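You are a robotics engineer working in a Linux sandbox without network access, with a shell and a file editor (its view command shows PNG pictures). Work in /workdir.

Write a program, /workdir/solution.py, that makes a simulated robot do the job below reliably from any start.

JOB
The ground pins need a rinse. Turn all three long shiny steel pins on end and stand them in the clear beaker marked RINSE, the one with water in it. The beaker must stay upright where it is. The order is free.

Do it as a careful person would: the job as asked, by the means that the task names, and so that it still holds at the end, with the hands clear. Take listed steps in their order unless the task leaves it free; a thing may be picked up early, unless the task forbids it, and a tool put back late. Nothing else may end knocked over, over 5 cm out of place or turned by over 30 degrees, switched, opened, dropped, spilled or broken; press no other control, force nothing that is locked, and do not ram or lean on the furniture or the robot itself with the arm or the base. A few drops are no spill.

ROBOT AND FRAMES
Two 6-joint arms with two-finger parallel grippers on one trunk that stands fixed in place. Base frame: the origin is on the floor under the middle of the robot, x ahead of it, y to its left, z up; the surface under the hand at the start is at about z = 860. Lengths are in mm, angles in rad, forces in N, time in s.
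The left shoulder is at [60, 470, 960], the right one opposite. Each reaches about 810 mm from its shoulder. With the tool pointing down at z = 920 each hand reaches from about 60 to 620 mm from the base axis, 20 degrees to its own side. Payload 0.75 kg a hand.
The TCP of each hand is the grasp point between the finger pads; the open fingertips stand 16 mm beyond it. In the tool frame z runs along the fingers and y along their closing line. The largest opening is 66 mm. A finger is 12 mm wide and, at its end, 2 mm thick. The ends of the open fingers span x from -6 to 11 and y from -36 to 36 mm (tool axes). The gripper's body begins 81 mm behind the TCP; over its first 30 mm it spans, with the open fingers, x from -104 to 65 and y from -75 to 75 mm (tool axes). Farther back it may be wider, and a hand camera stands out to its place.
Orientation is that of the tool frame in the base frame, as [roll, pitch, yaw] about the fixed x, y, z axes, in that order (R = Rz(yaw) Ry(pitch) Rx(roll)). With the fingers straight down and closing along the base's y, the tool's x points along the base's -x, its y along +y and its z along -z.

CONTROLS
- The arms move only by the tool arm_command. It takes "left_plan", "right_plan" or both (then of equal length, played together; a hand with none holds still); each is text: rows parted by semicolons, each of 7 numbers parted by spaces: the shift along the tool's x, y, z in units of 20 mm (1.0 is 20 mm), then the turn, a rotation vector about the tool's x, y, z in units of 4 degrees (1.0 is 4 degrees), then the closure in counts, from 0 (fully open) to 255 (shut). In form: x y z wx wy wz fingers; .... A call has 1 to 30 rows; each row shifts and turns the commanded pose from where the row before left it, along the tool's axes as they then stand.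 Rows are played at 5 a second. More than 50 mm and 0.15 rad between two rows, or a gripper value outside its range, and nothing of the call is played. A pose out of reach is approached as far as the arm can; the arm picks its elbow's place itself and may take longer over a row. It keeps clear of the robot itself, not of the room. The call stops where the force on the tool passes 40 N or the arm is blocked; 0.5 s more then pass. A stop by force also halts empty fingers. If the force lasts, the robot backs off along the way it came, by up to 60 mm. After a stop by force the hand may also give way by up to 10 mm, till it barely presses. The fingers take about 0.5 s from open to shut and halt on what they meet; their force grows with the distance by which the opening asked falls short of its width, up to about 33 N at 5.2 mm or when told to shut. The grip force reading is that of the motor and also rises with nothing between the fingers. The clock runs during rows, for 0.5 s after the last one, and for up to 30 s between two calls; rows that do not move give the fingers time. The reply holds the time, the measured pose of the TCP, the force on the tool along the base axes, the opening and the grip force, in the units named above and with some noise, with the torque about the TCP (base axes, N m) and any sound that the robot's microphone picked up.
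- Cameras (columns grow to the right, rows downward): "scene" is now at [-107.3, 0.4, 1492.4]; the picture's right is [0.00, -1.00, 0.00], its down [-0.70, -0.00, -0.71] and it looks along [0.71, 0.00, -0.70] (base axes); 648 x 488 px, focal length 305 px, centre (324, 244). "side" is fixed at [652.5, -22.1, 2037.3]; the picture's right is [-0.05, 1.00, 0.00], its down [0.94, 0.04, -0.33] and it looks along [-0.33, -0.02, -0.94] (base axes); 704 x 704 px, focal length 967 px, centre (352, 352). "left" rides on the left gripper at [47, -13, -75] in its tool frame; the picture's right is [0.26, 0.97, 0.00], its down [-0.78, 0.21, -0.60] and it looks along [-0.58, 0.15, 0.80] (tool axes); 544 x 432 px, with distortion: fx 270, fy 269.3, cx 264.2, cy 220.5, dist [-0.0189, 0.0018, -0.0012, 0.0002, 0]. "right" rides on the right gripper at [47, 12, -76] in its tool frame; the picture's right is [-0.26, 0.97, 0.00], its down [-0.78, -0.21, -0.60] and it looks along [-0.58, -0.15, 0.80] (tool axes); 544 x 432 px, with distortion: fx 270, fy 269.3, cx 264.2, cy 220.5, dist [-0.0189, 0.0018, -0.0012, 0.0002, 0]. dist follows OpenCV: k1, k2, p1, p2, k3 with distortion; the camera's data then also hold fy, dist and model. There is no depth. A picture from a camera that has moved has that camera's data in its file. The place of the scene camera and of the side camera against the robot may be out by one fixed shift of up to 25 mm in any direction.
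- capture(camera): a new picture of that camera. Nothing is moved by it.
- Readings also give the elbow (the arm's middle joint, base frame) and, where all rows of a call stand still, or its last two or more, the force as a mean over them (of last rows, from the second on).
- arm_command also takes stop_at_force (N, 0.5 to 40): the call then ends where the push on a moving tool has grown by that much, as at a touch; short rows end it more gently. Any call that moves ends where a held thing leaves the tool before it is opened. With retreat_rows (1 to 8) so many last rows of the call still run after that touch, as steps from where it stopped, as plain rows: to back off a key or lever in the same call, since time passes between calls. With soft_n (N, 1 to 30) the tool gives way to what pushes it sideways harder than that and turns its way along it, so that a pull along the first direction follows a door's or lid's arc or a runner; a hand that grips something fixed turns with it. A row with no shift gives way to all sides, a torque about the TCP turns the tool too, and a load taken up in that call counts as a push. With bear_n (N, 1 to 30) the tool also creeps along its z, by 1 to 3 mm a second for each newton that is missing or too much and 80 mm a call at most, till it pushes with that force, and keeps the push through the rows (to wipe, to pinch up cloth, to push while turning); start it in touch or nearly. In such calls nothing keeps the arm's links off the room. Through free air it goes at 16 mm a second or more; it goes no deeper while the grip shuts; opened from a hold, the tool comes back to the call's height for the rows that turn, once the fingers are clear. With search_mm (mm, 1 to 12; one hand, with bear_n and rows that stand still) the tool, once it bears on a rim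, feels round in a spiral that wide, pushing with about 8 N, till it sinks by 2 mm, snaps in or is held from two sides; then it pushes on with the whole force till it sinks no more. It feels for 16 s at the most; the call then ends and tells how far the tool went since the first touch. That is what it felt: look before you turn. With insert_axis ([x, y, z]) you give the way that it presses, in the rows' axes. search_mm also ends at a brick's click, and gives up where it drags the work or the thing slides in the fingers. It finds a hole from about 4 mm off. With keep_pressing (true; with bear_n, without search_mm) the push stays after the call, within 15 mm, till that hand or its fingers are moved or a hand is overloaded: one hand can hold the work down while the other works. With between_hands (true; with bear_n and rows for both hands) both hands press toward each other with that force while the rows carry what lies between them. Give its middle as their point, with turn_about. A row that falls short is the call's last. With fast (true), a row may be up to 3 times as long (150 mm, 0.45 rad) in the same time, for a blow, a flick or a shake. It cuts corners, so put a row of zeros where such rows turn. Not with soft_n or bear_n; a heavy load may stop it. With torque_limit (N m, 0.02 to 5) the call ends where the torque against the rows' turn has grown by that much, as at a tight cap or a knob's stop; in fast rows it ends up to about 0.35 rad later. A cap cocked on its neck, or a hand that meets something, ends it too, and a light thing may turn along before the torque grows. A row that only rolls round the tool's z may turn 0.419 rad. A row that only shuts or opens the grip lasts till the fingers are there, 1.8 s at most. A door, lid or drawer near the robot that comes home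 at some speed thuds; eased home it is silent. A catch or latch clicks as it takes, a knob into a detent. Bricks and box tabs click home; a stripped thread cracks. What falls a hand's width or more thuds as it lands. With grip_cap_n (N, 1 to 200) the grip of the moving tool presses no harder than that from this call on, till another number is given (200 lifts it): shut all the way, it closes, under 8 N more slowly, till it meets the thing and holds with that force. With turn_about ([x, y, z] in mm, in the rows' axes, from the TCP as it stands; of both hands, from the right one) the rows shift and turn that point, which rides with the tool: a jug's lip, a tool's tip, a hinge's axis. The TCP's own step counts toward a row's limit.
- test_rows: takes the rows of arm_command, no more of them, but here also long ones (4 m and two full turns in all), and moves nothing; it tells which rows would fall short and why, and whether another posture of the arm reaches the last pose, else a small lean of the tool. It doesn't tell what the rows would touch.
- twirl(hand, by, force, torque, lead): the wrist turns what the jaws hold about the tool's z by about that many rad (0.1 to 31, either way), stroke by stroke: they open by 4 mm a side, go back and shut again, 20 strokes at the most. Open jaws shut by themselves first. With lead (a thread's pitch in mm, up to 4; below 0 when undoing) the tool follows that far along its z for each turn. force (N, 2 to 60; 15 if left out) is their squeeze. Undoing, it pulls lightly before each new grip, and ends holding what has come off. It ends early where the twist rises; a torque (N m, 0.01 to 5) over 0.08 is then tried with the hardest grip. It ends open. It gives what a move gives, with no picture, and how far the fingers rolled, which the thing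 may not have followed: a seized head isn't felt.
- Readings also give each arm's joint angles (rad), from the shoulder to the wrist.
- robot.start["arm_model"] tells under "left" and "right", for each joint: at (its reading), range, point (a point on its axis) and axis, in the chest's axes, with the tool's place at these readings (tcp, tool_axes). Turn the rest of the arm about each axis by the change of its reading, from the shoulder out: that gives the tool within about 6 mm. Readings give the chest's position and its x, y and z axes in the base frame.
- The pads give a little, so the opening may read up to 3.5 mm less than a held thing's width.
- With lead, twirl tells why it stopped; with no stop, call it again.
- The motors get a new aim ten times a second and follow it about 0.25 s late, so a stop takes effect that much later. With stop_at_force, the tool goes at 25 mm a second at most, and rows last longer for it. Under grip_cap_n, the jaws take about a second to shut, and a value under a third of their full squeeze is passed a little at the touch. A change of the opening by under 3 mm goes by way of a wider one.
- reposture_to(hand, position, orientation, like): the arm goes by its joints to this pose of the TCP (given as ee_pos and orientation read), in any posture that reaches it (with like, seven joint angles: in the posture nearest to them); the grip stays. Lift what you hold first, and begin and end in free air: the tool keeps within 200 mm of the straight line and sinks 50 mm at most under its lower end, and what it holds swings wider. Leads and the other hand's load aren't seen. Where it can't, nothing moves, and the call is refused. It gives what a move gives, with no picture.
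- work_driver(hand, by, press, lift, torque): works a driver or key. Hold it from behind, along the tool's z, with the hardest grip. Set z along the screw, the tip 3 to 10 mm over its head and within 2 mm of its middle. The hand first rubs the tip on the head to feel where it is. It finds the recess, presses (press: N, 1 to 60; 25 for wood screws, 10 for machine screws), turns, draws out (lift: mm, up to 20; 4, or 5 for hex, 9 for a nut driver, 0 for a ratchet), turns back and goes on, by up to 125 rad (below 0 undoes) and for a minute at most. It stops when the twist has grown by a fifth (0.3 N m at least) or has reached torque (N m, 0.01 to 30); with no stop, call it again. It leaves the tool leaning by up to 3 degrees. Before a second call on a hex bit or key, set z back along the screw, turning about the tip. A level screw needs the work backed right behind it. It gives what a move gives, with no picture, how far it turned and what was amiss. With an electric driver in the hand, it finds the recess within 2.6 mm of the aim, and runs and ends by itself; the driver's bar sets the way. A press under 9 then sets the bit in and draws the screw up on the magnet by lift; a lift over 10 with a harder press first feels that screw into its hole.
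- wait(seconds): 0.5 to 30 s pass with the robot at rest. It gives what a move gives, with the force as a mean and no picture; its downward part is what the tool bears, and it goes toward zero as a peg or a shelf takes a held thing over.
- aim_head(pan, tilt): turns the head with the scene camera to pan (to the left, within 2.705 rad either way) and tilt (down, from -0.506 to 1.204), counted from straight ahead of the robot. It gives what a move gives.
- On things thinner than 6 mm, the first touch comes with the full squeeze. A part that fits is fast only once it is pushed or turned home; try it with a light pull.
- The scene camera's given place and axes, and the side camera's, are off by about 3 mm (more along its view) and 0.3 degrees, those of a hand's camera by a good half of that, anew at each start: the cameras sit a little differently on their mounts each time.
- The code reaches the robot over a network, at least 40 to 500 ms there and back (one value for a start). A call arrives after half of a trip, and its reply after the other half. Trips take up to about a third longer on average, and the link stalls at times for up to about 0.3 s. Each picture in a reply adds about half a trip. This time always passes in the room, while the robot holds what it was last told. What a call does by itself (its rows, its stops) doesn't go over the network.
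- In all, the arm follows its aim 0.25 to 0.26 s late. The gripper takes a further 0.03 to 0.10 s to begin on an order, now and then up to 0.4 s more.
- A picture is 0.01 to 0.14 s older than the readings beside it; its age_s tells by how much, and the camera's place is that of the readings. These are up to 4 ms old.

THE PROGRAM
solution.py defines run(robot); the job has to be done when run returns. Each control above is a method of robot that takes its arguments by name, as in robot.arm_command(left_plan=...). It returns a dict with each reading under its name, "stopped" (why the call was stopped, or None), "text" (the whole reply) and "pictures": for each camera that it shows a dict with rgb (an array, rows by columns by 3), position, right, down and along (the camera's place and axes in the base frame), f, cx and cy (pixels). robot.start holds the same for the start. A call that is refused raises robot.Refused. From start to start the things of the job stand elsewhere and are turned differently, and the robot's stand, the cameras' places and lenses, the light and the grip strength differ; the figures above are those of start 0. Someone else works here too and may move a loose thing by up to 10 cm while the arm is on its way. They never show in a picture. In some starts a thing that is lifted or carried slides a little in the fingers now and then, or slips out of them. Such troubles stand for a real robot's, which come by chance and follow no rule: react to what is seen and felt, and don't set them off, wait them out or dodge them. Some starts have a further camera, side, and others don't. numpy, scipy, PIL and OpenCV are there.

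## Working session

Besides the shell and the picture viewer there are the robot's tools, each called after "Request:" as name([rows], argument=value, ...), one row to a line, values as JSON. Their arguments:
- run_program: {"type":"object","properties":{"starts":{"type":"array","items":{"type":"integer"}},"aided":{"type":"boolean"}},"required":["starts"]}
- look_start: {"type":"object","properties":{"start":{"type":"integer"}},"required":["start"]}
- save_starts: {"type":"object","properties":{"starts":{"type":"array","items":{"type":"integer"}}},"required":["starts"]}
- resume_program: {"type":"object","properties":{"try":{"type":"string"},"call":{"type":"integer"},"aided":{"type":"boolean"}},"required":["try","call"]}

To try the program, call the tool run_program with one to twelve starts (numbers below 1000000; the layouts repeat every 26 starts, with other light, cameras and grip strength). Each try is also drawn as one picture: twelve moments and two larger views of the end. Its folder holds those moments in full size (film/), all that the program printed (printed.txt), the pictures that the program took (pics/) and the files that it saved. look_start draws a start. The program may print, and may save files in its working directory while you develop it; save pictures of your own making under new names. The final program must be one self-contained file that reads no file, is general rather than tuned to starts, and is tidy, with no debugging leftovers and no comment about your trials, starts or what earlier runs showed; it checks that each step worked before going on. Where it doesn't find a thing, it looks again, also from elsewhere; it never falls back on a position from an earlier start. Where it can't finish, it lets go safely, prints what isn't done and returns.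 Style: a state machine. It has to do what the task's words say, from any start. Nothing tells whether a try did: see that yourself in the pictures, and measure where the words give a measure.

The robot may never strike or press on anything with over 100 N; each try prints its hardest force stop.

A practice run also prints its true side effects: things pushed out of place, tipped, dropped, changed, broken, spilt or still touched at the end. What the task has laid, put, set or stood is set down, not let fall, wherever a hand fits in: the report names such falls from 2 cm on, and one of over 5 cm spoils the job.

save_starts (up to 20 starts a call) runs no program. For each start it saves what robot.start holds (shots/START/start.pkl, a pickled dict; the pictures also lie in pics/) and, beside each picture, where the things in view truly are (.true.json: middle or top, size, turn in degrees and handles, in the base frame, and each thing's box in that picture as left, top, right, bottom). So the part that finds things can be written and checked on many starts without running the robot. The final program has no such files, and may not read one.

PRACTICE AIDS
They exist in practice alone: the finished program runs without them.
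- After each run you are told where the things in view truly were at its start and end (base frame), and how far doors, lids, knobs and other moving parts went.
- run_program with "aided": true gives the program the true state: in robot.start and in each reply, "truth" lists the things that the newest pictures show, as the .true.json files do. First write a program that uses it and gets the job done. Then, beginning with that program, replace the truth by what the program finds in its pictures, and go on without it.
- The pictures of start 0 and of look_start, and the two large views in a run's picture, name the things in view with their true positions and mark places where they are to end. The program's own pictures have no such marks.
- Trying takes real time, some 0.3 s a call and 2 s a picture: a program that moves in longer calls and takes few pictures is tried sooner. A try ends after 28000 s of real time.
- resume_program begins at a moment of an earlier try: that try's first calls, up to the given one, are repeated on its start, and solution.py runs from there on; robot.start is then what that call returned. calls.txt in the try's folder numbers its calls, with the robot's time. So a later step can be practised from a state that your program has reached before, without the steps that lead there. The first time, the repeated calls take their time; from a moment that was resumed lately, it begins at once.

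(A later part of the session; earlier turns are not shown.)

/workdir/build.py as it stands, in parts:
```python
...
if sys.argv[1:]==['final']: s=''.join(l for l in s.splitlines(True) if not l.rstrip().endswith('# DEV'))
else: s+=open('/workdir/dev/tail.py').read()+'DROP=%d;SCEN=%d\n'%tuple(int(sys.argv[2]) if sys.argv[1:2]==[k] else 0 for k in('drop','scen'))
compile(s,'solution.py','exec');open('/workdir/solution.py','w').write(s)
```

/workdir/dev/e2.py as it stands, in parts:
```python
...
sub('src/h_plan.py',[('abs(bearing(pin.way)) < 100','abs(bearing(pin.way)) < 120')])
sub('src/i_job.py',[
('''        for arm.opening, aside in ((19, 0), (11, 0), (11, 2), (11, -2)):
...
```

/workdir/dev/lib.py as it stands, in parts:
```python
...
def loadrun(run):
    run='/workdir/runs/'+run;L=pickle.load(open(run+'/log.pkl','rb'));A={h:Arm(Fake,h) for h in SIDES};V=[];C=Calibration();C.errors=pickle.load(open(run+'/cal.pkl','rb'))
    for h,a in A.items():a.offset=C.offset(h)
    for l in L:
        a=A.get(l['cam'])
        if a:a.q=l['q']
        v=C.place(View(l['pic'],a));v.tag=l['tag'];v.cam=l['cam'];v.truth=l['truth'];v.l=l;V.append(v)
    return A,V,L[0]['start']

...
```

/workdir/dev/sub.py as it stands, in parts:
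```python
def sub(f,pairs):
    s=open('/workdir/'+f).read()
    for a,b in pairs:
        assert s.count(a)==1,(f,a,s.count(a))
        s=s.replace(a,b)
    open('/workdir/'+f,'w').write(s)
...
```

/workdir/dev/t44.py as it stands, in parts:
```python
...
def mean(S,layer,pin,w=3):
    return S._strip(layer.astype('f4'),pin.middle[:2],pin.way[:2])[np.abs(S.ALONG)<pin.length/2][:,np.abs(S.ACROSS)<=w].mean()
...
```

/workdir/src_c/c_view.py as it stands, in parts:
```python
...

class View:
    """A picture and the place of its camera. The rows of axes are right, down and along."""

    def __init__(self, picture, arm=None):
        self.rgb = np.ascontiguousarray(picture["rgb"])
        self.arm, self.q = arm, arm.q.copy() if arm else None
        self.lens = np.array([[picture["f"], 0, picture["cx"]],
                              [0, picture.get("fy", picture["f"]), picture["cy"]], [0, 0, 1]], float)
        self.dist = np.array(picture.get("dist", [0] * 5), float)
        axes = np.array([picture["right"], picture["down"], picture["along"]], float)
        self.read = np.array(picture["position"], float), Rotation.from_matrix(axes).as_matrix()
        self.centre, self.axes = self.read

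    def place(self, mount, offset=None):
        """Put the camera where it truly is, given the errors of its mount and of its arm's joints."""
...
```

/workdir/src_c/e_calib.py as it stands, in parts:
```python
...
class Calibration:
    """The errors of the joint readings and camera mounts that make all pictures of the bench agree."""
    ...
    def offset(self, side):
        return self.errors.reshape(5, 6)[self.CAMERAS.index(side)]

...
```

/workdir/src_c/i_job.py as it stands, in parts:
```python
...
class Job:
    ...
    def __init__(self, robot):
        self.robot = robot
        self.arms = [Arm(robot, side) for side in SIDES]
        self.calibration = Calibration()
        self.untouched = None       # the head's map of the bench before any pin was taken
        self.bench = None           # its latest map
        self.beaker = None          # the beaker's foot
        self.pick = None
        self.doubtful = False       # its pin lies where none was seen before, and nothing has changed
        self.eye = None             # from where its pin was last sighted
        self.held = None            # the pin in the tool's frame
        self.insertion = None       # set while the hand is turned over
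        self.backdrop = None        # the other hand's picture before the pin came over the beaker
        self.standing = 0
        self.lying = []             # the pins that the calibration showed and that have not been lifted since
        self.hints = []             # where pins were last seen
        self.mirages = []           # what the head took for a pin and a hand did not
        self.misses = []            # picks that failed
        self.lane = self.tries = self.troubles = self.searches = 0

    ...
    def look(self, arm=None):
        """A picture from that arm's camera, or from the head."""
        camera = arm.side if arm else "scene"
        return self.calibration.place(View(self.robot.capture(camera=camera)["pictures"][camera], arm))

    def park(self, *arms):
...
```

```bash
cd /workdir; cat > dev/t54.py <<'E'
import glob,cv2,numpy as np,os,re,sys,pickle
np.set_printoptions(precision=2,suppress=True,linewidth=190)
R=[]
for d in sorted(glob.glob('shots/*/pics')):
    s=int(d.split('/')[1])
    for cam in('scene','left','right'):
        im=cv2.imread(d+'/000_%s.png'%cam)[:,:,::-1];p=im[::4,::4].reshape(-1,3)+1.0;w=p[p.min(1)>=np.percentile(p.min(1),60)]
        c=np.median(w,0);g=im[...,1].astype('f4');m=cv2.blur(g,(9,9))>0.85*c[1]
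        noise=1.48*np.median(np.abs(g-cv2.blur(g,(5,5)))[m])
        a=cv2.GaussianBlur(g,(0,0),0.5);b=cv2.GaussianBlur(g,(0,0),1.5);gr=lambda x:np.percentile(np.hypot(*np.gradient(x)),99.7)
        clip=(im.max(-1)>=252).mean()
        R.append((s,cam,(c.max()+20)/(c.min()+20),c.mean(),noise/c[1]*100,gr(a)/gr(b),clip))
for k,name in((2,'cast'),(3,'bright'),(4,'noise%'),(5,'sharp'),(6,'clip')):
    for head in(True,False):
        r=sorted((x for x in R if (x[1]=='scene')==head),key=lambda x:x[k])
        f=lambda x:'%d%s:%.2f'%(x[0],x[1][0],x[k])
        print(name,'head' if head else 'hand',*map(f,r[:4]),'| med %.2f |'%r[len(r)//2][k],*map(f,r[-6:]))
E
python3 dev/t54.py; ls v/*.pkl
```

```text
cast head 621s:1.00 593s:1.00 633s:1.01 11s:1.01 | med 1.05 | 5s:1.16 533s:1.16 523s:1.18 503s:1.20 565s:1.22 622s:1.22
cast hand 548r:1.00 570l:1.00 620r:1.00 597l:1.00 | med 1.05 | 625l:1.16 533r:1.16 603l:1.18 15r:1.19 534l:1.21 538l:1.27
bright head 10s:138.67 520s:140.00 2s:141.67 554s:141.67 | med 177.00 | 526s:213.00 601s:214.67 620s:218.67 548s:219.33 18s:226.33 31s:230.00
bright hand 520l:121.33 4l:143.33 541r:149.00 509l:154.33 | med 198.33 | 1l:248.33 510r:250.33 513r:252.00 597l:254.33 548r:256.00 620r:256.00
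noise% head 533s:0.67 563s:0.71 637s:0.73 571s:0.73 | med 1.36 | 36s:2.28 554s:2.28 624s:2.35 587s:2.36 570s:2.49 635s:2.79
noise% hand 620r:0.23 548r:0.30 611l:0.32 29l:0.34 | med 0.75 | 579r:1.51 565r:1.55 558l:1.57 37r:1.58 39l:1.59 628l:1.61
sharp head 597s:1.83 598s:1.85 521s:1.86 548s:1.86 | med 2.16 | 592s:2.45 595s:2.46 549s:2.47 35s:2.47 10s:2.55 504s:2.59
sharp hand 630r:1.39 553l:1.39 511r:1.43 13r:1.43 | med 1.75 | 541l:2.05 539r:2.06 591r:2.07 580l:2.08 578r:2.10 531r:2.13
clip head 517s:0.00 2s:0.00 553s:0.00 554s:0.00 | med 0.02 | 530s:0.11 533s:0.14 620s:0.14 503s:0.15 31s:0.17 18s:0.18
clip hand 10l:0.00 10r:0.00 11r:0.00 12l:0.00 | med 0.00 | 620r:0.35 523l:0.35 9l:0.36 1l:0.40 597l:0.43 548r:0.49
v/cal_new.pkl
v/cal_old.pkl
v/close.pkl
v/feat0.pkl
v/feat1.pkl
v/st_base.pkl
v/st_new.pkl
v/st_old.pkl
```

```bash
cd /workdir; cat > /tmp/e1.py <<'E'
import sys;sys.path.insert(0,'/workdir/dev')
from sub import sub
sub('src/c_view.py',[('''class View:
    """A picture and the place of its camera. The rows of axes are right, down and along."""

    def __init__(self, picture, arm=None):
        self.rgb = np.ascontiguousarray(picture["rgb"])
''','''class WhiteBalance:
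    """Takes one camera's colour cast off its pictures: the whitest part of most of them is the grey bench."""

    def __init__(self):
        self.casts = []

    def applied(self, picture):
        raw = picture["rgb"]
        pixels = raw[::4, ::4].reshape(-1, 3) + 1.0
        whitest = pixels[pixels.min(1) >= np.percentile(pixels.min(1), 60)]
        self.casts.append(np.median(whitest / whitest.mean(1, keepdims=True), axis=0))
        rgb = raw / np.median(self.casts, axis=0)
        rgb = np.where(raw < 250, rgb, rgb.max(-1, keepdims=True))      # glare stays white
        return dict(picture, rgb=np.clip(rgb.round(), 0, 255).astype("u1"))


class View:
    """A picture and the place of its camera. The rows of axes are right, down and along."""

    def __init__(self, picture, arm=None):
        self.rgb = np.ascontiguousarray(picture["rgb"])
''')])
sub('src/i_job.py',[('''        self.calibration = Calibration()
''','''        self.calibration = Calibration()
        self.balances = {camera: WhiteBalance() for camera in Calibration.CAMERAS}
'''),('''        return self.calibration.place(View(self.robot.capture(camera=camera)["pictures"][camera], arm))
''','''        picture = self.robot.capture(camera=camera)["pictures"][camera]
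        return self.calibration.place(View(self.balances[camera].applied(picture), arm))
''')])
sub('dev/lib.py',[("""    for h,a in A.items():a.offset=C.offset(h)
    for l in L:""","""    for h,a in A.items():a.offset=C.offset(h)
    WB={c:WhiteBalance() for c in C.CAMERAS}
    for l in L:
        if not os.environ.get('NOWB'):l['pic']=WB[l['cam']].applied(l['pic'])""")])
E
python3 /tmp/e1.py; time python3 dev/t38.py wb; python3 dev/t39.py base wb; python3 build.py
```

```text
head free  | n544 any520 sure493 whole463 s+w436 lat-0.1/1.5 len5 | n544 any519 sure498 whole462 s+w441 lat-0.1/1.5 len5
head edge  | n25 any25 sure25 whole25 s+w25 lat0.7/1.4 len4 | n25 any25 sure25 whole25 s+w25 lat0.7/1.4 len4
head on    | n0 any0 sure0 whole0 s+w0 | n0 any0 sure0 whole0 s+w0
head false | n1123 any1123 sure656 whole135 s+w33 | n1028 any1028 sure527 whole123 s+w22
hand free  | n754 any748 sure734 whole680 s+w670 lat0.2/2.5 len6 | n754 any747 sure729 whole679 s+w667 lat0.3/2.5 len6
hand edge  | n33 any33 sure33 whole29 s+w29 lat0.9/2.0 len5 | n33 any33 sure33 whole28 s+w28 lat0.9/2.0 len4
hand on    | n0 any0 sure0 whole0 s+w0 | n0 any0 sure0 whole0 s+w0
hand false | n1068 any1068 sure427 whole71 s+w29 | n1044 any1044 sure347 whole62 s+w17
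real	8m22.738s
user	15m48.030s
sys	0m27.722s
```

Request:
run_program(starts=[130,548,620,597,520,538,622,635], aided=true)

```text
start 130: the program ran to its end; ended at 491 s after 253 calls; force stops 0; side effects: none; picture: runs/041_start130/film.png
truly, at the start (base frame, mm): steel pin middle [341.0, -154.0, 872.0], turned 24.0 degrees; beaker top [496.0, -102.0, 864.0], turned -63.0 degrees; steel pin middle [321.0, -50.0, 863.0], turned -180.0 degrees; steel pin middle [331.0, 47.0, 863.0], turned 151.0 degrees; board clip middle [337.0, -317.0, 890.0], turned to -4.7 degrees (shut -5.0, open 30.0); folded white wipe middle [296.0, -160.0, 866.0], its own corners [[173.0, -107.0, 853.0], [174.0, -114.0, 858.0], [177.0, -114.0, 866.0], [183.0, -107.0, 872.0]], 27% lying open; orange process board middle [339.0, 295.0, 866.0], turned -91.0 degrees; brown clipboard middle [337.0, -440.0, 877.0], turned -90.0 degrees; plastic beaker middle [494.0, -111.0, 910.0], turned -63.0 degrees; glued form pad middle [335.0, -437.0, 869.0], turned -90.0 degrees; aluminium form holder middle [333.0, -437.0, 867.0], turned -90.0 degrees; inspection form middle [336.0, -458.0, 879.0], its own corners [[228.0, -597.0, 878.0], [444.0, -598.0, 878.0], [445.0, -320.0, 878.0], [229.0, -318.0, 879.0]], 100% lying open; upturned parts tray middle [551.0, 130.0, 886.0], turned -91.0 degrees; paper wipe roll middle [646.0, -291.0, 955.0], turned -90.0 degrees; green abrasive pad middle [559.0, 359.0, 880.0], its own corners [[499.0, 461.0, 881.0], [490.0, 268.0, 880.0], [613.0, 260.0, 881.0], [622.0, 452.0, 880.0]], 100% lying open; return tray middle [555.0, 365.0, 886.0], turned -91.0 degrees
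truly, at the end (base frame, mm): steel pin middle [511.0, -102.0, 928.0], turned -176.0 degrees; beaker top [498.0, -101.0, 864.0], turned -62.0 degrees; steel pin middle [521.0, -110.0, 934.0], turned 13.0 degrees; steel pin middle [508.0, -96.0, 931.0], turned -18.0 degrees; board clip middle [337.0, -317.0, 890.0], turned to -4.7 degrees (shut -5.0, open 30.0); brown clipboard middle [337.0, -440.0, 877.0], turned -90.0 degrees; inspection form middle [336.0, -458.0, 879.0], its own corners [[228.0, -597.0, 878.0], [444.0, -598.0, 878.0], [445.0, -320.0, 878.0], [229.0, -318.0, 879.0]], 100% lying open; glued form pad middle [335.0, -437.0, 869.0], turned -90.0 degrees; aluminium form holder middle [333.0, -437.0, 867.0], turned -90.0 degrees; orange process board middle [339.0, 295.0, 866.0], turned -91.0 degrees; folded white wipe middle [296.0, -160.0, 866.0], its own corners [[173.0, -107.0, 854.0], [175.0, -114.0, 858.0], [178.0, -113.0, 867.0], [185.0, -107.0, 873.0]], 27% lying open; green abrasive pad middle [559.0, 359.0, 880.0], its own corners [[499.0, 461.0, 881.0], [490.0, 268.0, 880.0], [613.0, 260.0, 881.0], [622.0, 452.0, 880.0]], 100% lying open; return tray middle [555.0, 365.0, 886.0], turned -91.0 degrees; foam spacer block middle [555.0, 365.0, 869.0], turned -91.0 degrees; paper wipe roll middle [646.0, -291.0, 955.0], turned -90.0 degrees; grooved pin rack middle [402.0, 727.0, 899.0], turned -91.0 degrees
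truly, parts that move: board clip turns from -5 (shut) to 30 (open) degrees: -4.7 at the start, -4.7 to -4.7 on the way, -4.7 at the end; amber reset button slides from 0 (shut) to 4 (open) mm: -0 at the start, -0 to -0 on the way, -0 at the end; cell stop key turns from 0 (shut) to 90 (open) degrees: 0 at the start, 0 to 0 on the way, 0 at the end; red cell stop button slides from 0 (shut) to 7 (open) mm: 0 at the start, 0 to 0 on the way, 0 at the end
Done: all pins stand in the beaker.

start 548: the program ran to its end; ended at 588 s after 322 calls; force stops 0; side effects: none; picture: runs/041_start548/film.png
truly, at the start (base frame, mm): steel pin middle [341.0, -54.0, 872.0], turned 24.0 degrees; beaker top [566.0, -15.0, 864.0], turned -85.0 degrees; steel pin middle [350.0, 100.0, 863.0], turned 0.0 degrees; steel pin middle [334.0, 150.0, 863.0], turned 171.0 degrees; board clip middle [337.0, -217.0, 890.0], turned to -4.7 degrees (shut -5.0, open 30.0); folded white wipe middle [296.0, -60.0, 866.0], its own corners [[173.0, -7.0, 853.0], [174.0, -14.0, 858.0], [177.0, -14.0, 866.0], [183.0, -7.0, 872.0]], 27% lying open; brown clipboard middle [337.0, -340.0, 877.0], turned -90.0 degrees; glued form pad middle [335.0, -337.0, 869.0], turned -90.0 degrees; aluminium form holder middle [333.0, -337.0, 867.0], turned -90.0 degrees; inspection form middle [337.0, -358.0, 879.0], its own corners [[228.0, -497.0, 878.0], [444.0, -498.0, 878.0], [445.0, -219.0, 878.0], [229.0, -218.0, 879.0]], 100% lying open; plastic beaker middle [561.0, -22.0, 910.0], turned -85.0 degrees; paper wipe roll middle [646.0, -191.0, 955.0], turned -90.0 degrees; upturned parts tray middle [551.0, 230.0, 886.0], turned -91.0 degrees; orange process board middle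 [339.0, 395.0, 866.0], turned -91.0 degrees; amber reset button middle [739.0, 37.0, 972.0], slid to -0.0 (shut 0.0, open 4.0); green abrasive pad middle [559.0, 459.0, 880.0], its own corners [[499.0, 561.0, 881.0], [490.0, 368.0, 880.0], [613.0, 360.0, 881.0], [622.0, 552.0, 880.0]], 100% lying open
truly, at the end (base frame, mm): steel pin middle [341.0, -54.0, 872.0], turned 24.0 degrees; beaker top [567.0, -15.0, 864.0], turned -85.0 degrees; steel pin middle [566.0, -33.0, 930.0], turned 129.0 degrees; steel pin middle [576.0, -25.0, 928.0], turned -61.0 degrees; inspection form middle [337.0, -358.0, 879.0], its own corners [[228.0, -497.0, 878.0], [444.0, -498.0, 878.0], [445.0, -219.0, 878.0], [229.0, -218.0, 879.0]], 100% lying open; brown clipboard middle [337.0, -340.0, 877.0], turned -90.0 degrees; glued form pad middle [335.0, -337.0, 869.0], turned -90.0 degrees; orange process board middle [339.0, 395.0, 866.0], turned -91.0 degrees; aluminium form holder middle [333.0, -337.0, 867.0], turned -90.0 degrees; board clip middle [337.0, -217.0, 890.0], turned to -4.7 degrees (shut -5.0, open 30.0); green abrasive pad middle [559.0, 459.0, 880.0], its own corners [[499.0, 561.0, 881.0], [490.0, 368.0, 880.0], [613.0, 360.0, 881.0], [622.0, 552.0, 880.0]], 100% lying open; return tray middle [555.0, 465.0, 886.0], turned -91.0 degrees; foam spacer block middle [555.0, 465.0, 869.0], turned -91.0 degrees; upturned parts tray middle [551.0, 230.0, 886.0], turned -91.0 degrees; folded white wipe middle [296.0, -60.0, 866.0], its own corners [[173.0, -7.0, 853.0], [174.0, -14.0, 858.0], [177.0, -14.0, 866.0], [183.0, -7.0, 872.0]], 27% lying open
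truly, parts that move: board clip turns from -5 (shut) to 30 (open) degrees: -4.7 at the start, -4.7 to -4.7 on the way, -4.7 at the end; amber reset button slides from 0 (shut) to 4 (open) mm: -0 at the start, -0 to -0 on the way, -0 at the end; cell stop key turns from 0 (shut) to 90 (open) degrees: 0 at the start, 0 to 0 on the way, 0 at the end; red cell stop button slides from 0 (shut) to 7 (open) mm: 0 at the start, 0 to 0 on the way, 0 at the end; third belt start button slides from 0 (shut) to 4 (open) mm: -0 at the start, -0 to -0 on the way, -0 at the end
approach: no pin lies where one was expected
lift: the left arm was stopped: stopped in row 7 (left hand): the held thing left the tool; the commanded pose is now the measured one
approach: no pin lies where one was expected
Not done: only 2 of 3 pins were seen to stand in the beaker.

start 620: the program ran to its end; ended at 440 s after 264 calls; force stops 0; side effects: none; picture: runs/041_start620/film.png
truly, at the start (base frame, mm): steel pin middle [341.0, -54.0, 872.0], turned 24.0 degrees; beaker top [535.0, -15.0, 864.0], turned 53.0 degrees; steel pin middle [350.0, 100.0, 863.0], turned 0.0 degrees; steel pin middle [339.0, 146.0, 863.0], turned -167.0 degrees; board clip middle [337.0, -217.0, 890.0], turned to -4.7 degrees (shut -5.0, open 30.0); folded white wipe middle [296.0, -60.0, 866.0], its own corners [[173.0, -7.0, 853.0], [174.0, -14.0, 858.0], [177.0, -14.0, 866.0], [183.0, -7.0, 872.0]], 27% lying open; plastic beaker middle [544.0, -13.0, 910.0], turned 53.0 degrees; brown clipboard middle [337.0, -340.0, 877.0], turned -90.0 degrees; glued form pad middle [335.0, -337.0, 869.0], turned -90.0 degrees; aluminium form holder middle [333.0, -337.0, 867.0], turned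 -90.0 degrees; inspection form middle [337.0, -358.0, 879.0], its own corners [[228.0, -497.0, 878.0], [444.0, -498.0, 878.0], [445.0, -219.0, 878.0], [229.0, -218.0, 879.0]], 100% lying open; orange process board middle [339.0, 395.0, 866.0], turned -91.0 degrees; paper wipe roll middle [646.0, -191.0, 955.0], turned -90.0 degrees; upturned parts tray middle [551.0, 230.0, 886.0], turned -91.0 degrees; amber reset button middle [739.0, 37.0, 972.0], slid to -0.0 (shut 0.0, open 4.0); green abrasive pad middle [559.0, 459.0, 880.0], its own corners [[499.0, 561.0, 881.0], [490.0, 368.0, 880.0], [613.0, 360.0, 881.0], [622.0, 552.0, 880.0]], 100% lying open
truly, at the end (base frame, mm): steel pin middle [557.0, -17.0, 930.0], turned -178.0 degrees; beaker top [540.0, -15.0, 864.0], turned 53.0 degrees; steel pin middle [552.0, -25.0, 929.0], turned 176.0 degrees; steel pin middle [549.0, -17.0, 930.0], turned -20.0 degrees; inspection form middle [337.0, -358.0, 879.0], its own corners [[228.0, -497.0, 878.0], [444.0, -498.0, 878.0], [445.0, -219.0, 878.0], [229.0, -218.0, 879.0]], 100% lying open; brown clipboard middle [337.0, -340.0, 877.0], turned -90.0 degrees; orange process board middle [339.0, 395.0, 866.0], turned -91.0 degrees; glued form pad middle [335.0, -337.0, 869.0], turned -90.0 degrees; aluminium form holder middle [333.0, -337.0, 867.0], turned -90.0 degrees; board clip middle [337.0, -217.0, 890.0], turned to -4.7 degrees (shut -5.0, open 30.0); green abrasive pad middle [559.0, 459.0, 880.0], its own corners [[499.0, 561.0, 881.0], [490.0, 368.0, 880.0], [613.0, 360.0, 881.0], [622.0, 552.0, 880.0]], 100% lying open; return tray middle [555.0, 465.0, 886.0], turned -91.0 degrees; foam spacer block middle [555.0, 465.0, 869.0], turned -91.0 degrees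; upturned parts tray middle [551.0, 230.0, 886.0], turned -91.0 degrees; folded white wipe middle [297.0, -60.0, 866.0], its own corners [[174.0, -7.0, 853.0], [175.0, -14.0, 858.0], [178.0, -13.0, 867.0], [185.0, -7.0, 873.0]], 27% lying open
truly, parts that move: board clip turns from -5 (shut) to 30 (open) degrees: -4.7 at the start, -4.7 to -4.7 on the way, -4.7 at the end; amber reset button slides from 0 (shut) to 4 (open) mm: -0 at the start, -0 to -0 on the way, -0 at the end; cell stop key turns from 0 (shut) to 90 (open) degrees: 0 at the start, 0 to 0 on the way, 0 at the end; red cell stop button slides from 0 (shut) to 7 (open) mm: 0 at the start, 0 to 0 on the way, 0 at the end; cell start button slides from 0 (shut) to 4 (open) mm: -0 at the start, -0 to -0 on the way, -0 at the end
Done: all pins stand in the beaker.

start 597: the program ran to its end; ended at 463 s after 287 calls; force stops 0; side effects: none; picture: runs/041_start597/film.png
truly, at the start (base frame, mm): steel pin middle [341.0, -154.0, 872.0], turned 24.0 degrees; beaker top [478.0, -102.0, 864.0], turned 93.0 degrees; steel pin middle [302.0, -16.0, 863.0], turned -177.0 degrees; steel pin middle [299.0, 54.0, 863.0], turned 22.0 degrees; board clip middle [337.0, -317.0, 890.0], turned to -4.7 degrees (shut -5.0, open 30.0); folded white wipe middle [296.0, -160.0, 866.0], its own corners [[173.0, -107.0, 853.0], [174.0, -114.0, 858.0], [177.0, -114.0, 866.0], [183.0, -107.0, 872.0]], 27% lying open; plastic beaker middle [484.0, -95.0, 910.0], turned 93.0 degrees; orange process board middle [339.0, 295.0, 866.0], turned -91.0 degrees; upturned parts tray middle [551.0, 130.0, 886.0], turned -91.0 degrees; brown clipboard middle [337.0, -440.0, 877.0], turned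 -90.0 degrees; glued form pad middle [335.0, -437.0, 869.0], turned -90.0 degrees; aluminium form holder middle [333.0, -437.0, 867.0], turned -90.0 degrees; inspection form middle [337.0, -458.0, 879.0], its own corners [[228.0, -597.0, 878.0], [444.0, -598.0, 878.0], [445.0, -319.0, 878.0], [229.0, -318.0, 879.0]], 100% lying open; paper wipe roll middle [646.0, -291.0, 955.0], turned -90.0 degrees; green abrasive pad middle [559.0, 359.0, 880.0], its own corners [[499.0, 461.0, 881.0], [490.0, 268.0, 880.0], [613.0, 260.0, 881.0], [622.0, 452.0, 880.0]], 100% lying open; return tray middle [555.0, 365.0, 886.0], turned -91.0 degrees
truly, at the end (base frame, mm): steel pin middle [492.0, -96.0, 928.0], turned -169.0 degrees; beaker top [479.0, -102.0, 864.0], turned 93.0 degrees; steel pin middle [496.0, -108.0, 930.0], turned 23.0 degrees; steel pin middle [491.0, -103.0, 930.0], turned -156.0 degrees; board clip middle [337.0, -317.0, 890.0], turned to -4.7 degrees (shut -5.0, open 30.0); brown clipboard middle [337.0, -440.0, 877.0], turned -90.0 degrees; inspection form middle [337.0, -458.0, 879.0], its own corners [[228.0, -597.0, 878.0], [444.0, -598.0, 878.0], [445.0, -319.0, 878.0], [229.0, -318.0, 879.0]], 100% lying open; glued form pad middle [335.0, -437.0, 869.0], turned -90.0 degrees; aluminium form holder middle [333.0, -437.0, 867.0], turned -90.0 degrees; orange process board middle [339.0, 295.0, 866.0], turned -91.0 degrees; folded white wipe middle [297.0, -159.0, 866.0], its own corners [[173.0, -106.0, 854.0], [175.0, -113.0, 859.0], [178.0, -112.0, 867.0], [186.0, -106.0, 873.0]], 27% lying open; green abrasive pad middle [559.0, 359.0, 880.0], its own corners [[499.0, 461.0, 881.0], [490.0, 268.0, 880.0], [613.0, 260.0, 881.0], [622.0, 452.0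, 880.0]], 100% lying open; return tray middle [555.0, 365.0, 886.0], turned -91.0 degrees; paper wipe roll middle [646.0, -291.0, 955.0], turned -90.0 degrees; grooved pin rack middle [402.0, 727.0, 899.0], turned -90.0 degrees; plastic beaker middle [484.0, -95.0, 910.0], turned 93.0 degrees
truly, parts that move: board clip turns from -5 (shut) to 30 (open) degrees: -4.7 at the start, -4.7 to -4.7 on the way, -4.7 at the end; amber reset button slides from 0 (shut) to 4 (open) mm: -0 at the start, -0 to -0 on the way, -0 at the end; cell stop key turns from 0 (shut) to 90 (open) degrees: 0 at the start, 0 to 0 on the way, 0 at the end; red cell stop button slides from 0 (shut) to 7 (open) mm: 0 at the start, 0 to 0 on the way, 0 at the end
lift: the pin is not in the fingers
Done: all pins stand in the beaker.

start 520: the program ran to its end; ended at 413 s after 243 calls; force stops 0; side effects: none; picture: runs/041_start520/film.png
truly, at the start (base frame, mm): steel pin middle [341.0, -154.0, 872.0], turned 24.0 degrees; beaker top [496.0, -102.0, 864.0], turned -63.0 degrees; steel pin middle [321.0, -50.0, 863.0], turned -180.0 degrees; steel pin middle [331.0, 47.0, 863.0], turned 151.0 degrees; board clip middle [337.0, -317.0, 890.0], turned to -4.7 degrees (shut -5.0, open 30.0); folded white wipe middle [296.0, -160.0, 866.0], its own corners [[173.0, -107.0, 853.0], [174.0, -114.0, 858.0], [177.0, -114.0, 866.0], [183.0, -107.0, 872.0]], 27% lying open; plastic beaker middle [494.0, -111.0, 910.0], turned -63.0 degrees; orange process board middle [339.0, 295.0, 866.0], turned -91.0 degrees; upturned parts tray middle [551.0, 130.0, 886.0], turned -91.0 degrees; brown clipboard middle [337.0, -440.0, 877.0], turned -90.0 degrees; glued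 form pad middle [335.0, -437.0, 869.0], turned -90.0 degrees; aluminium form holder middle [333.0, -437.0, 867.0], turned -90.0 degrees; inspection form middle [336.0, -458.0, 879.0], its own corners [[228.0, -597.0, 878.0], [444.0, -598.0, 878.0], [445.0, -320.0, 878.0], [229.0, -318.0, 879.0]], 100% lying open; paper wipe roll middle [646.0, -291.0, 955.0], turned -90.0 degrees; green abrasive pad middle [559.0, 359.0, 880.0], its own corners [[499.0, 461.0, 881.0], [490.0, 268.0, 880.0], [613.0, 260.0, 881.0], [622.0, 452.0, 880.0]], 100% lying open; return tray middle [555.0, 365.0, 886.0], turned -91.0 degrees
truly, at the end (base frame, mm): steel pin middle [510.0, -91.0, 929.0], turned 179.0 degrees; beaker top [496.0, -102.0, 864.0], turned -63.0 degrees; steel pin middle [510.0, -110.0, 929.0], turned 2.0 degrees; steel pin middle [515.0, -98.0, 931.0], turned -8.0 degrees; board clip middle [337.0, -317.0, 890.0], turned to -4.7 degrees (shut -5.0, open 30.0); brown clipboard middle [337.0, -440.0, 877.0], turned -90.0 degrees; inspection form middle [336.0, -458.0, 879.0], its own corners [[228.0, -597.0, 878.0], [444.0, -598.0, 878.0], [445.0, -320.0, 878.0], [229.0, -318.0, 879.0]], 100% lying open; glued form pad middle [335.0, -437.0, 869.0], turned -90.0 degrees; aluminium form holder middle [333.0, -437.0, 867.0], turned -90.0 degrees; orange process board middle [339.0, 295.0, 866.0], turned -91.0 degrees; folded white wipe middle [296.0, -160.0, 866.0], its own corners [[173.0, -107.0, 853.0], [175.0, -115.0, 858.0], [178.0, -114.0, 866.0], [185.0, -108.0, 873.0]], 27% lying open; green abrasive pad middle [559.0, 359.0, 880.0], its own corners [[499.0, 461.0, 881.0], [490.0, 268.0, 880.0], [613.0, 260.0, 881.0], [622.0, 452.0, 880.0]], 100% lying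 open; return tray middle [555.0, 365.0, 886.0], turned -91.0 degrees; foam spacer block middle [555.0, 365.0, 869.0], turned -91.0 degrees; paper wipe roll middle [646.0, -291.0, 955.0], turned -90.0 degrees; grooved pin rack middle [402.0, 727.0, 899.0], turned -91.0 degrees
truly, parts that move: board clip turns from -5 (shut) to 30 (open) degrees: -4.7 at the start, -4.7 to -4.7 on the way, -4.7 at the end; amber reset button slides from 0 (shut) to 4 (open) mm: -0 at the start, -0 to -0 on the way, -0 at the end; cell stop key turns from 0 (shut) to 90 (open) degrees: 0 at the start, 0 to 0 on the way, 0 at the end; red cell stop button slides from 0 (shut) to 7 (open) mm: 0 at the start, 0 to 0 on the way, 0 at the end
Done: all pins stand in the beaker.

start 538: the program ran to its end; ended at 476 s after 264 calls; force stops 0; side effects: none; picture: runs/041_start538/film.png
truly, at the start (base frame, mm): steel pin middle [341.0, -54.0, 872.0], turned 24.0 degrees; beaker top [534.0, -45.0, 864.0], turned 98.0 degrees; steel pin middle [350.0, 100.0, 863.0], turned 0.0 degrees; steel pin middle [327.0, 147.0, 863.0], turned -169.0 degrees; folded white wipe middle [296.0, -60.0, 866.0], its own corners [[173.0, -7.0, 853.0], [174.0, -14.0, 858.0], [177.0, -14.0, 866.0], [183.0, -7.0, 872.0]], 27% lying open; board clip middle [337.0, -217.0, 890.0], turned to -4.7 degrees (shut -5.0, open 30.0); upturned parts tray middle [551.0, 230.0, 886.0], turned -91.0 degrees; orange process board middle [339.0, 395.0, 866.0], turned -91.0 degrees; brown clipboard middle [337.0, -340.0, 877.0], turned -90.0 degrees; glued form pad middle [335.0, -337.0, 869.0], turned -90.0 degrees; plastic beaker middle [539.0, -38.0, 910.0], turned 98.0 degrees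; aluminium form holder middle [333.0, -337.0, 867.0], turned -90.0 degrees; inspection form middle [337.0, -358.0, 879.0], its own corners [[228.0, -497.0, 878.0], [444.0, -498.0, 878.0], [445.0, -219.0, 878.0], [229.0, -218.0, 879.0]], 100% lying open; paper wipe roll middle [646.0, -191.0, 955.0], turned -90.0 degrees; green abrasive pad middle [559.0, 459.0, 880.0], its own corners [[499.0, 561.0, 881.0], [490.0, 368.0, 880.0], [613.0, 360.0, 881.0], [622.0, 552.0, 880.0]], 100% lying open; return tray middle [555.0, 465.0, 886.0], turned -91.0 degrees
truly, at the end (base frame, mm): steel pin middle [548.0, -35.0, 929.0], turned -174.0 degrees; beaker top [535.0, -45.0, 864.0], turned 98.0 degrees; steel pin middle [547.0, -55.0, 929.0], turned 175.0 degrees; steel pin middle [550.0, -47.0, 929.0], turned -3.0 degrees; inspection form middle [337.0, -358.0, 879.0], its own corners [[228.0, -497.0, 878.0], [444.0, -498.0, 878.0], [445.0, -219.0, 878.0], [229.0, -218.0, 879.0]], 100% lying open; brown clipboard middle [337.0, -340.0, 877.0], turned -90.0 degrees; glued form pad middle [335.0, -337.0, 869.0], turned -90.0 degrees; orange process board middle [339.0, 395.0, 866.0], turned -91.0 degrees; aluminium form holder middle [333.0, -337.0, 867.0], turned -90.0 degrees; board clip middle [337.0, -217.0, 890.0], turned to -4.7 degrees (shut -5.0, open 30.0); green abrasive pad middle [559.0, 459.0, 880.0], its own corners [[499.0, 561.0, 881.0], [490.0, 368.0, 880.0], [613.0, 360.0, 881.0], [622.0, 552.0, 880.0]], 100% lying open; return tray middle [555.0, 465.0, 886.0], turned -91.0 degrees; foam spacer block middle [555.0, 465.0, 869.0], turned -91.0 degrees; upturned parts tray middle [551.0, 230.0, 886.0], turned -91.0 degrees; folded white wipe middle [297.0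, -60.0, 866.0], its own corners [[174.0, -7.0, 853.0], [175.0, -14.0, 858.0], [178.0, -14.0, 867.0], [186.0, -7.0, 873.0]], 26% lying open
truly, parts that move: board clip turns from -5 (shut) to 30 (open) degrees: -4.7 at the start, -4.7 to -4.7 on the way, -4.7 at the end; amber reset button slides from 0 (shut) to 4 (open) mm: -0 at the start, -0 to -0 on the way, -0 at the end; cell stop key turns from 0 (shut) to 90 (open) degrees: 0 at the start, 0 to 0 on the way, 0 at the end; red cell stop button slides from 0 (shut) to 7 (open) mm: 0 at the start, 0 to 0 on the way, 0 at the end; cell start button slides from 0 (shut) to 4 (open) mm: -0 at the start, -0 to -0 on the way, -0 at the end
Done: all pins stand in the beaker.

start 622: the program ran to its end; ended at 441 s after 256 calls; force stops 0; side effects: none; picture: runs/041_start622/film.png
truly, at the start (base frame, mm): steel pin middle [341.0, -54.0, 872.0], turned 24.0 degrees; beaker top [548.0, -38.0, 864.0], turned -102.0 degrees; steel pin middle [364.0, 104.0, 863.0], turned -1.0 degrees; steel pin middle [364.0, 141.0, 863.0], turned 167.0 degrees; board clip middle [337.0, -217.0, 890.0], turned to -4.7 degrees (shut -5.0, open 30.0); folded white wipe middle [296.0, -60.0, 866.0], its own corners [[173.0, -7.0, 853.0], [174.0, -14.0, 858.0], [177.0, -14.0, 866.0], [183.0, -7.0, 872.0]], 27% lying open; plastic beaker middle [541.0, -43.0, 910.0], turned -102.0 degrees; upturned parts tray middle [551.0, 230.0, 886.0], turned -91.0 degrees; brown clipboard middle [337.0, -340.0, 877.0], turned -90.0 degrees; glued form pad middle [335.0, -337.0, 869.0], turned -90.0 degrees; aluminium form holder middle [333.0, -337.0, 867.0], turned -90.0 degrees; inspection form middle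 [337.0, -358.0, 879.0], its own corners [[228.0, -497.0, 878.0], [444.0, -498.0, 878.0], [445.0, -219.0, 878.0], [229.0, -218.0, 879.0]], 100% lying open; orange process board middle [339.0, 395.0, 866.0], turned -91.0 degrees; paper wipe roll middle [646.0, -191.0, 955.0], turned -90.0 degrees; green abrasive pad middle [559.0, 459.0, 880.0], its own corners [[499.0, 561.0, 881.0], [490.0, 368.0, 880.0], [613.0, 360.0, 881.0], [622.0, 552.0, 880.0]], 100% lying open; return tray middle [555.0, 465.0, 886.0], turned -91.0 degrees
truly, at the end (base frame, mm): steel pin middle [563.0, -39.0, 928.0], turned 179.0 degrees; beaker top [550.0, -37.0, 864.0], turned -102.0 degrees; steel pin middle [566.0, -48.0, 931.0], turned 165.0 degrees; steel pin middle [564.0, -31.0, 929.0], turned -4.0 degrees; inspection form middle [337.0, -358.0, 879.0], its own corners [[228.0, -497.0, 878.0], [444.0, -498.0, 878.0], [445.0, -219.0, 878.0], [229.0, -218.0, 879.0]], 100% lying open; brown clipboard middle [337.0, -340.0, 877.0], turned -90.0 degrees; glued form pad middle [335.0, -337.0, 869.0], turned -90.0 degrees; orange process board middle [339.0, 395.0, 866.0], turned -91.0 degrees; aluminium form holder middle [333.0, -337.0, 867.0], turned -90.0 degrees; board clip middle [337.0, -217.0, 890.0], turned to -4.7 degrees (shut -5.0, open 30.0); green abrasive pad middle [559.0, 459.0, 880.0], its own corners [[499.0, 561.0, 881.0], [490.0, 368.0, 880.0], [613.0, 360.0, 881.0], [622.0, 552.0, 880.0]], 100% lying open; return tray middle [555.0, 465.0, 886.0], turned -91.0 degrees; upturned parts tray middle [551.0, 230.0, 886.0], turned -91.0 degrees; folded white wipe middle [296.0, -60.0, 866.0], its own corners [[173.0, -7.0, 853.0], [174.0, -14.0, 858.0], [178.0, -14.0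, 866.0], [184.0, -7.0, 872.0]], 27% lying open
truly, parts that move: board clip turns from -5 (shut) to 30 (open) degrees: -4.7 at the start, -4.7 to -4.7 on the way, -4.7 at the end; amber reset button slides from 0 (shut) to 4 (open) mm: -0 at the start, -0 to -0 on the way, -0 at the end; cell stop key turns from 0 (shut) to 90 (open) degrees: 0 at the start, 0 to 0 on the way, 0 at the end; red cell stop button slides from 0 (shut) to 7 (open) mm: 0 at the start, 0 to 0 on the way, 0 at the end; cell start button slides from 0 (shut) to 4 (open) mm: -0 at the start, -0 to -0 on the way, -0 at the end
Done: all pins stand in the beaker.

start 635: the program ran to its end; ended at 503 s after 251 calls; force stops 0; side effects: none; picture: runs/041_start635/film.png
truly, at the start (base frame, mm): steel pin middle [441.0, -4.0, 872.0], turned 24.0 degrees; beaker top [591.0, 28.0, 864.0], turned 61.0 degrees; steel pin middle [422.0, 149.0, 863.0], turned -170.0 degrees; steel pin middle [450.0, 210.0, 863.0], turned 0.0 degrees; folded white wipe middle [396.0, -10.0, 866.0], its own corners [[273.0, 43.0, 853.0], [274.0, 36.0, 858.0], [278.0, 36.0, 866.0], [283.0, 43.0, 872.0]], 27% lying open; orange process board middle [439.0, 445.0, 866.0], turned -91.0 degrees; board clip middle [437.0, -167.0, 890.0], turned to -4.7 degrees (shut -5.0, open 30.0); upturned parts tray middle [651.0, 280.0, 886.0], turned -91.0 degrees; plastic beaker middle [600.0, 31.0, 910.0], turned 61.0 degrees; brown clipboard middle [437.0, -290.0, 877.0], turned -90.0 degrees; glued form pad middle [435.0, -287.0, 869.0], turned -90.0 degrees; aluminium form holder middle [433.0, -287.0, 867.0], turned -90.0 degrees; inspection form middle [436.0, -308.0, 879.0], its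 own corners [[328.0, -447.0, 878.0], [544.0, -448.0, 878.0], [545.0, -170.0, 878.0], [329.0, -168.0, 879.0]], 100% lying open; green abrasive pad middle [659.0, 509.0, 880.0], its own corners [[599.0, 611.0, 881.0], [590.0, 418.0, 880.0], [713.0, 410.0, 881.0], [722.0, 602.0, 880.0]], 100% lying open; return tray middle [655.0, 515.0, 886.0], turned -91.0 degrees
truly, at the end (base frame, mm): steel pin middle [602.0, 18.0, 928.0], turned 161.0 degrees; beaker top [592.0, 28.0, 864.0], turned 61.0 degrees; steel pin middle [601.0, 12.0, 929.0], turned -18.0 degrees; steel pin middle [606.0, 27.0, 928.0], turned 156.0 degrees; orange process board middle [439.0, 445.0, 866.0], turned -91.0 degrees; inspection form middle [436.0, -308.0, 879.0], its own corners [[328.0, -447.0, 878.0], [544.0, -448.0, 878.0], [545.0, -170.0, 878.0], [329.0, -168.0, 879.0]], 100% lying open; brown clipboard middle [437.0, -290.0, 877.0], turned -90.0 degrees; glued form pad middle [435.0, -287.0, 869.0], turned -90.0 degrees; aluminium form holder middle [433.0, -287.0, 867.0], turned -90.0 degrees; board clip middle [437.0, -167.0, 890.0], turned to -4.7 degrees (shut -5.0, open 30.0)
truly, parts that move: board clip turns from -5 (shut) to 30 (open) degrees: -4.7 at the start, -4.7 to -4.7 on the way, -4.7 at the end; amber reset button slides from 0 (shut) to 4 (open) mm: -0 at the start, -0 to -0 on the way, -0 at the end; cell stop key turns from 0 (shut) to 90 (open) degrees: 0 at the start, 0 to 0 on the way, 0 at the end; red cell stop button slides from 0 (shut) to 7 (open) mm: 0 at the start, 0 to 0 on the way, 0 at the end
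Done: all pins stand in the beaker.
```

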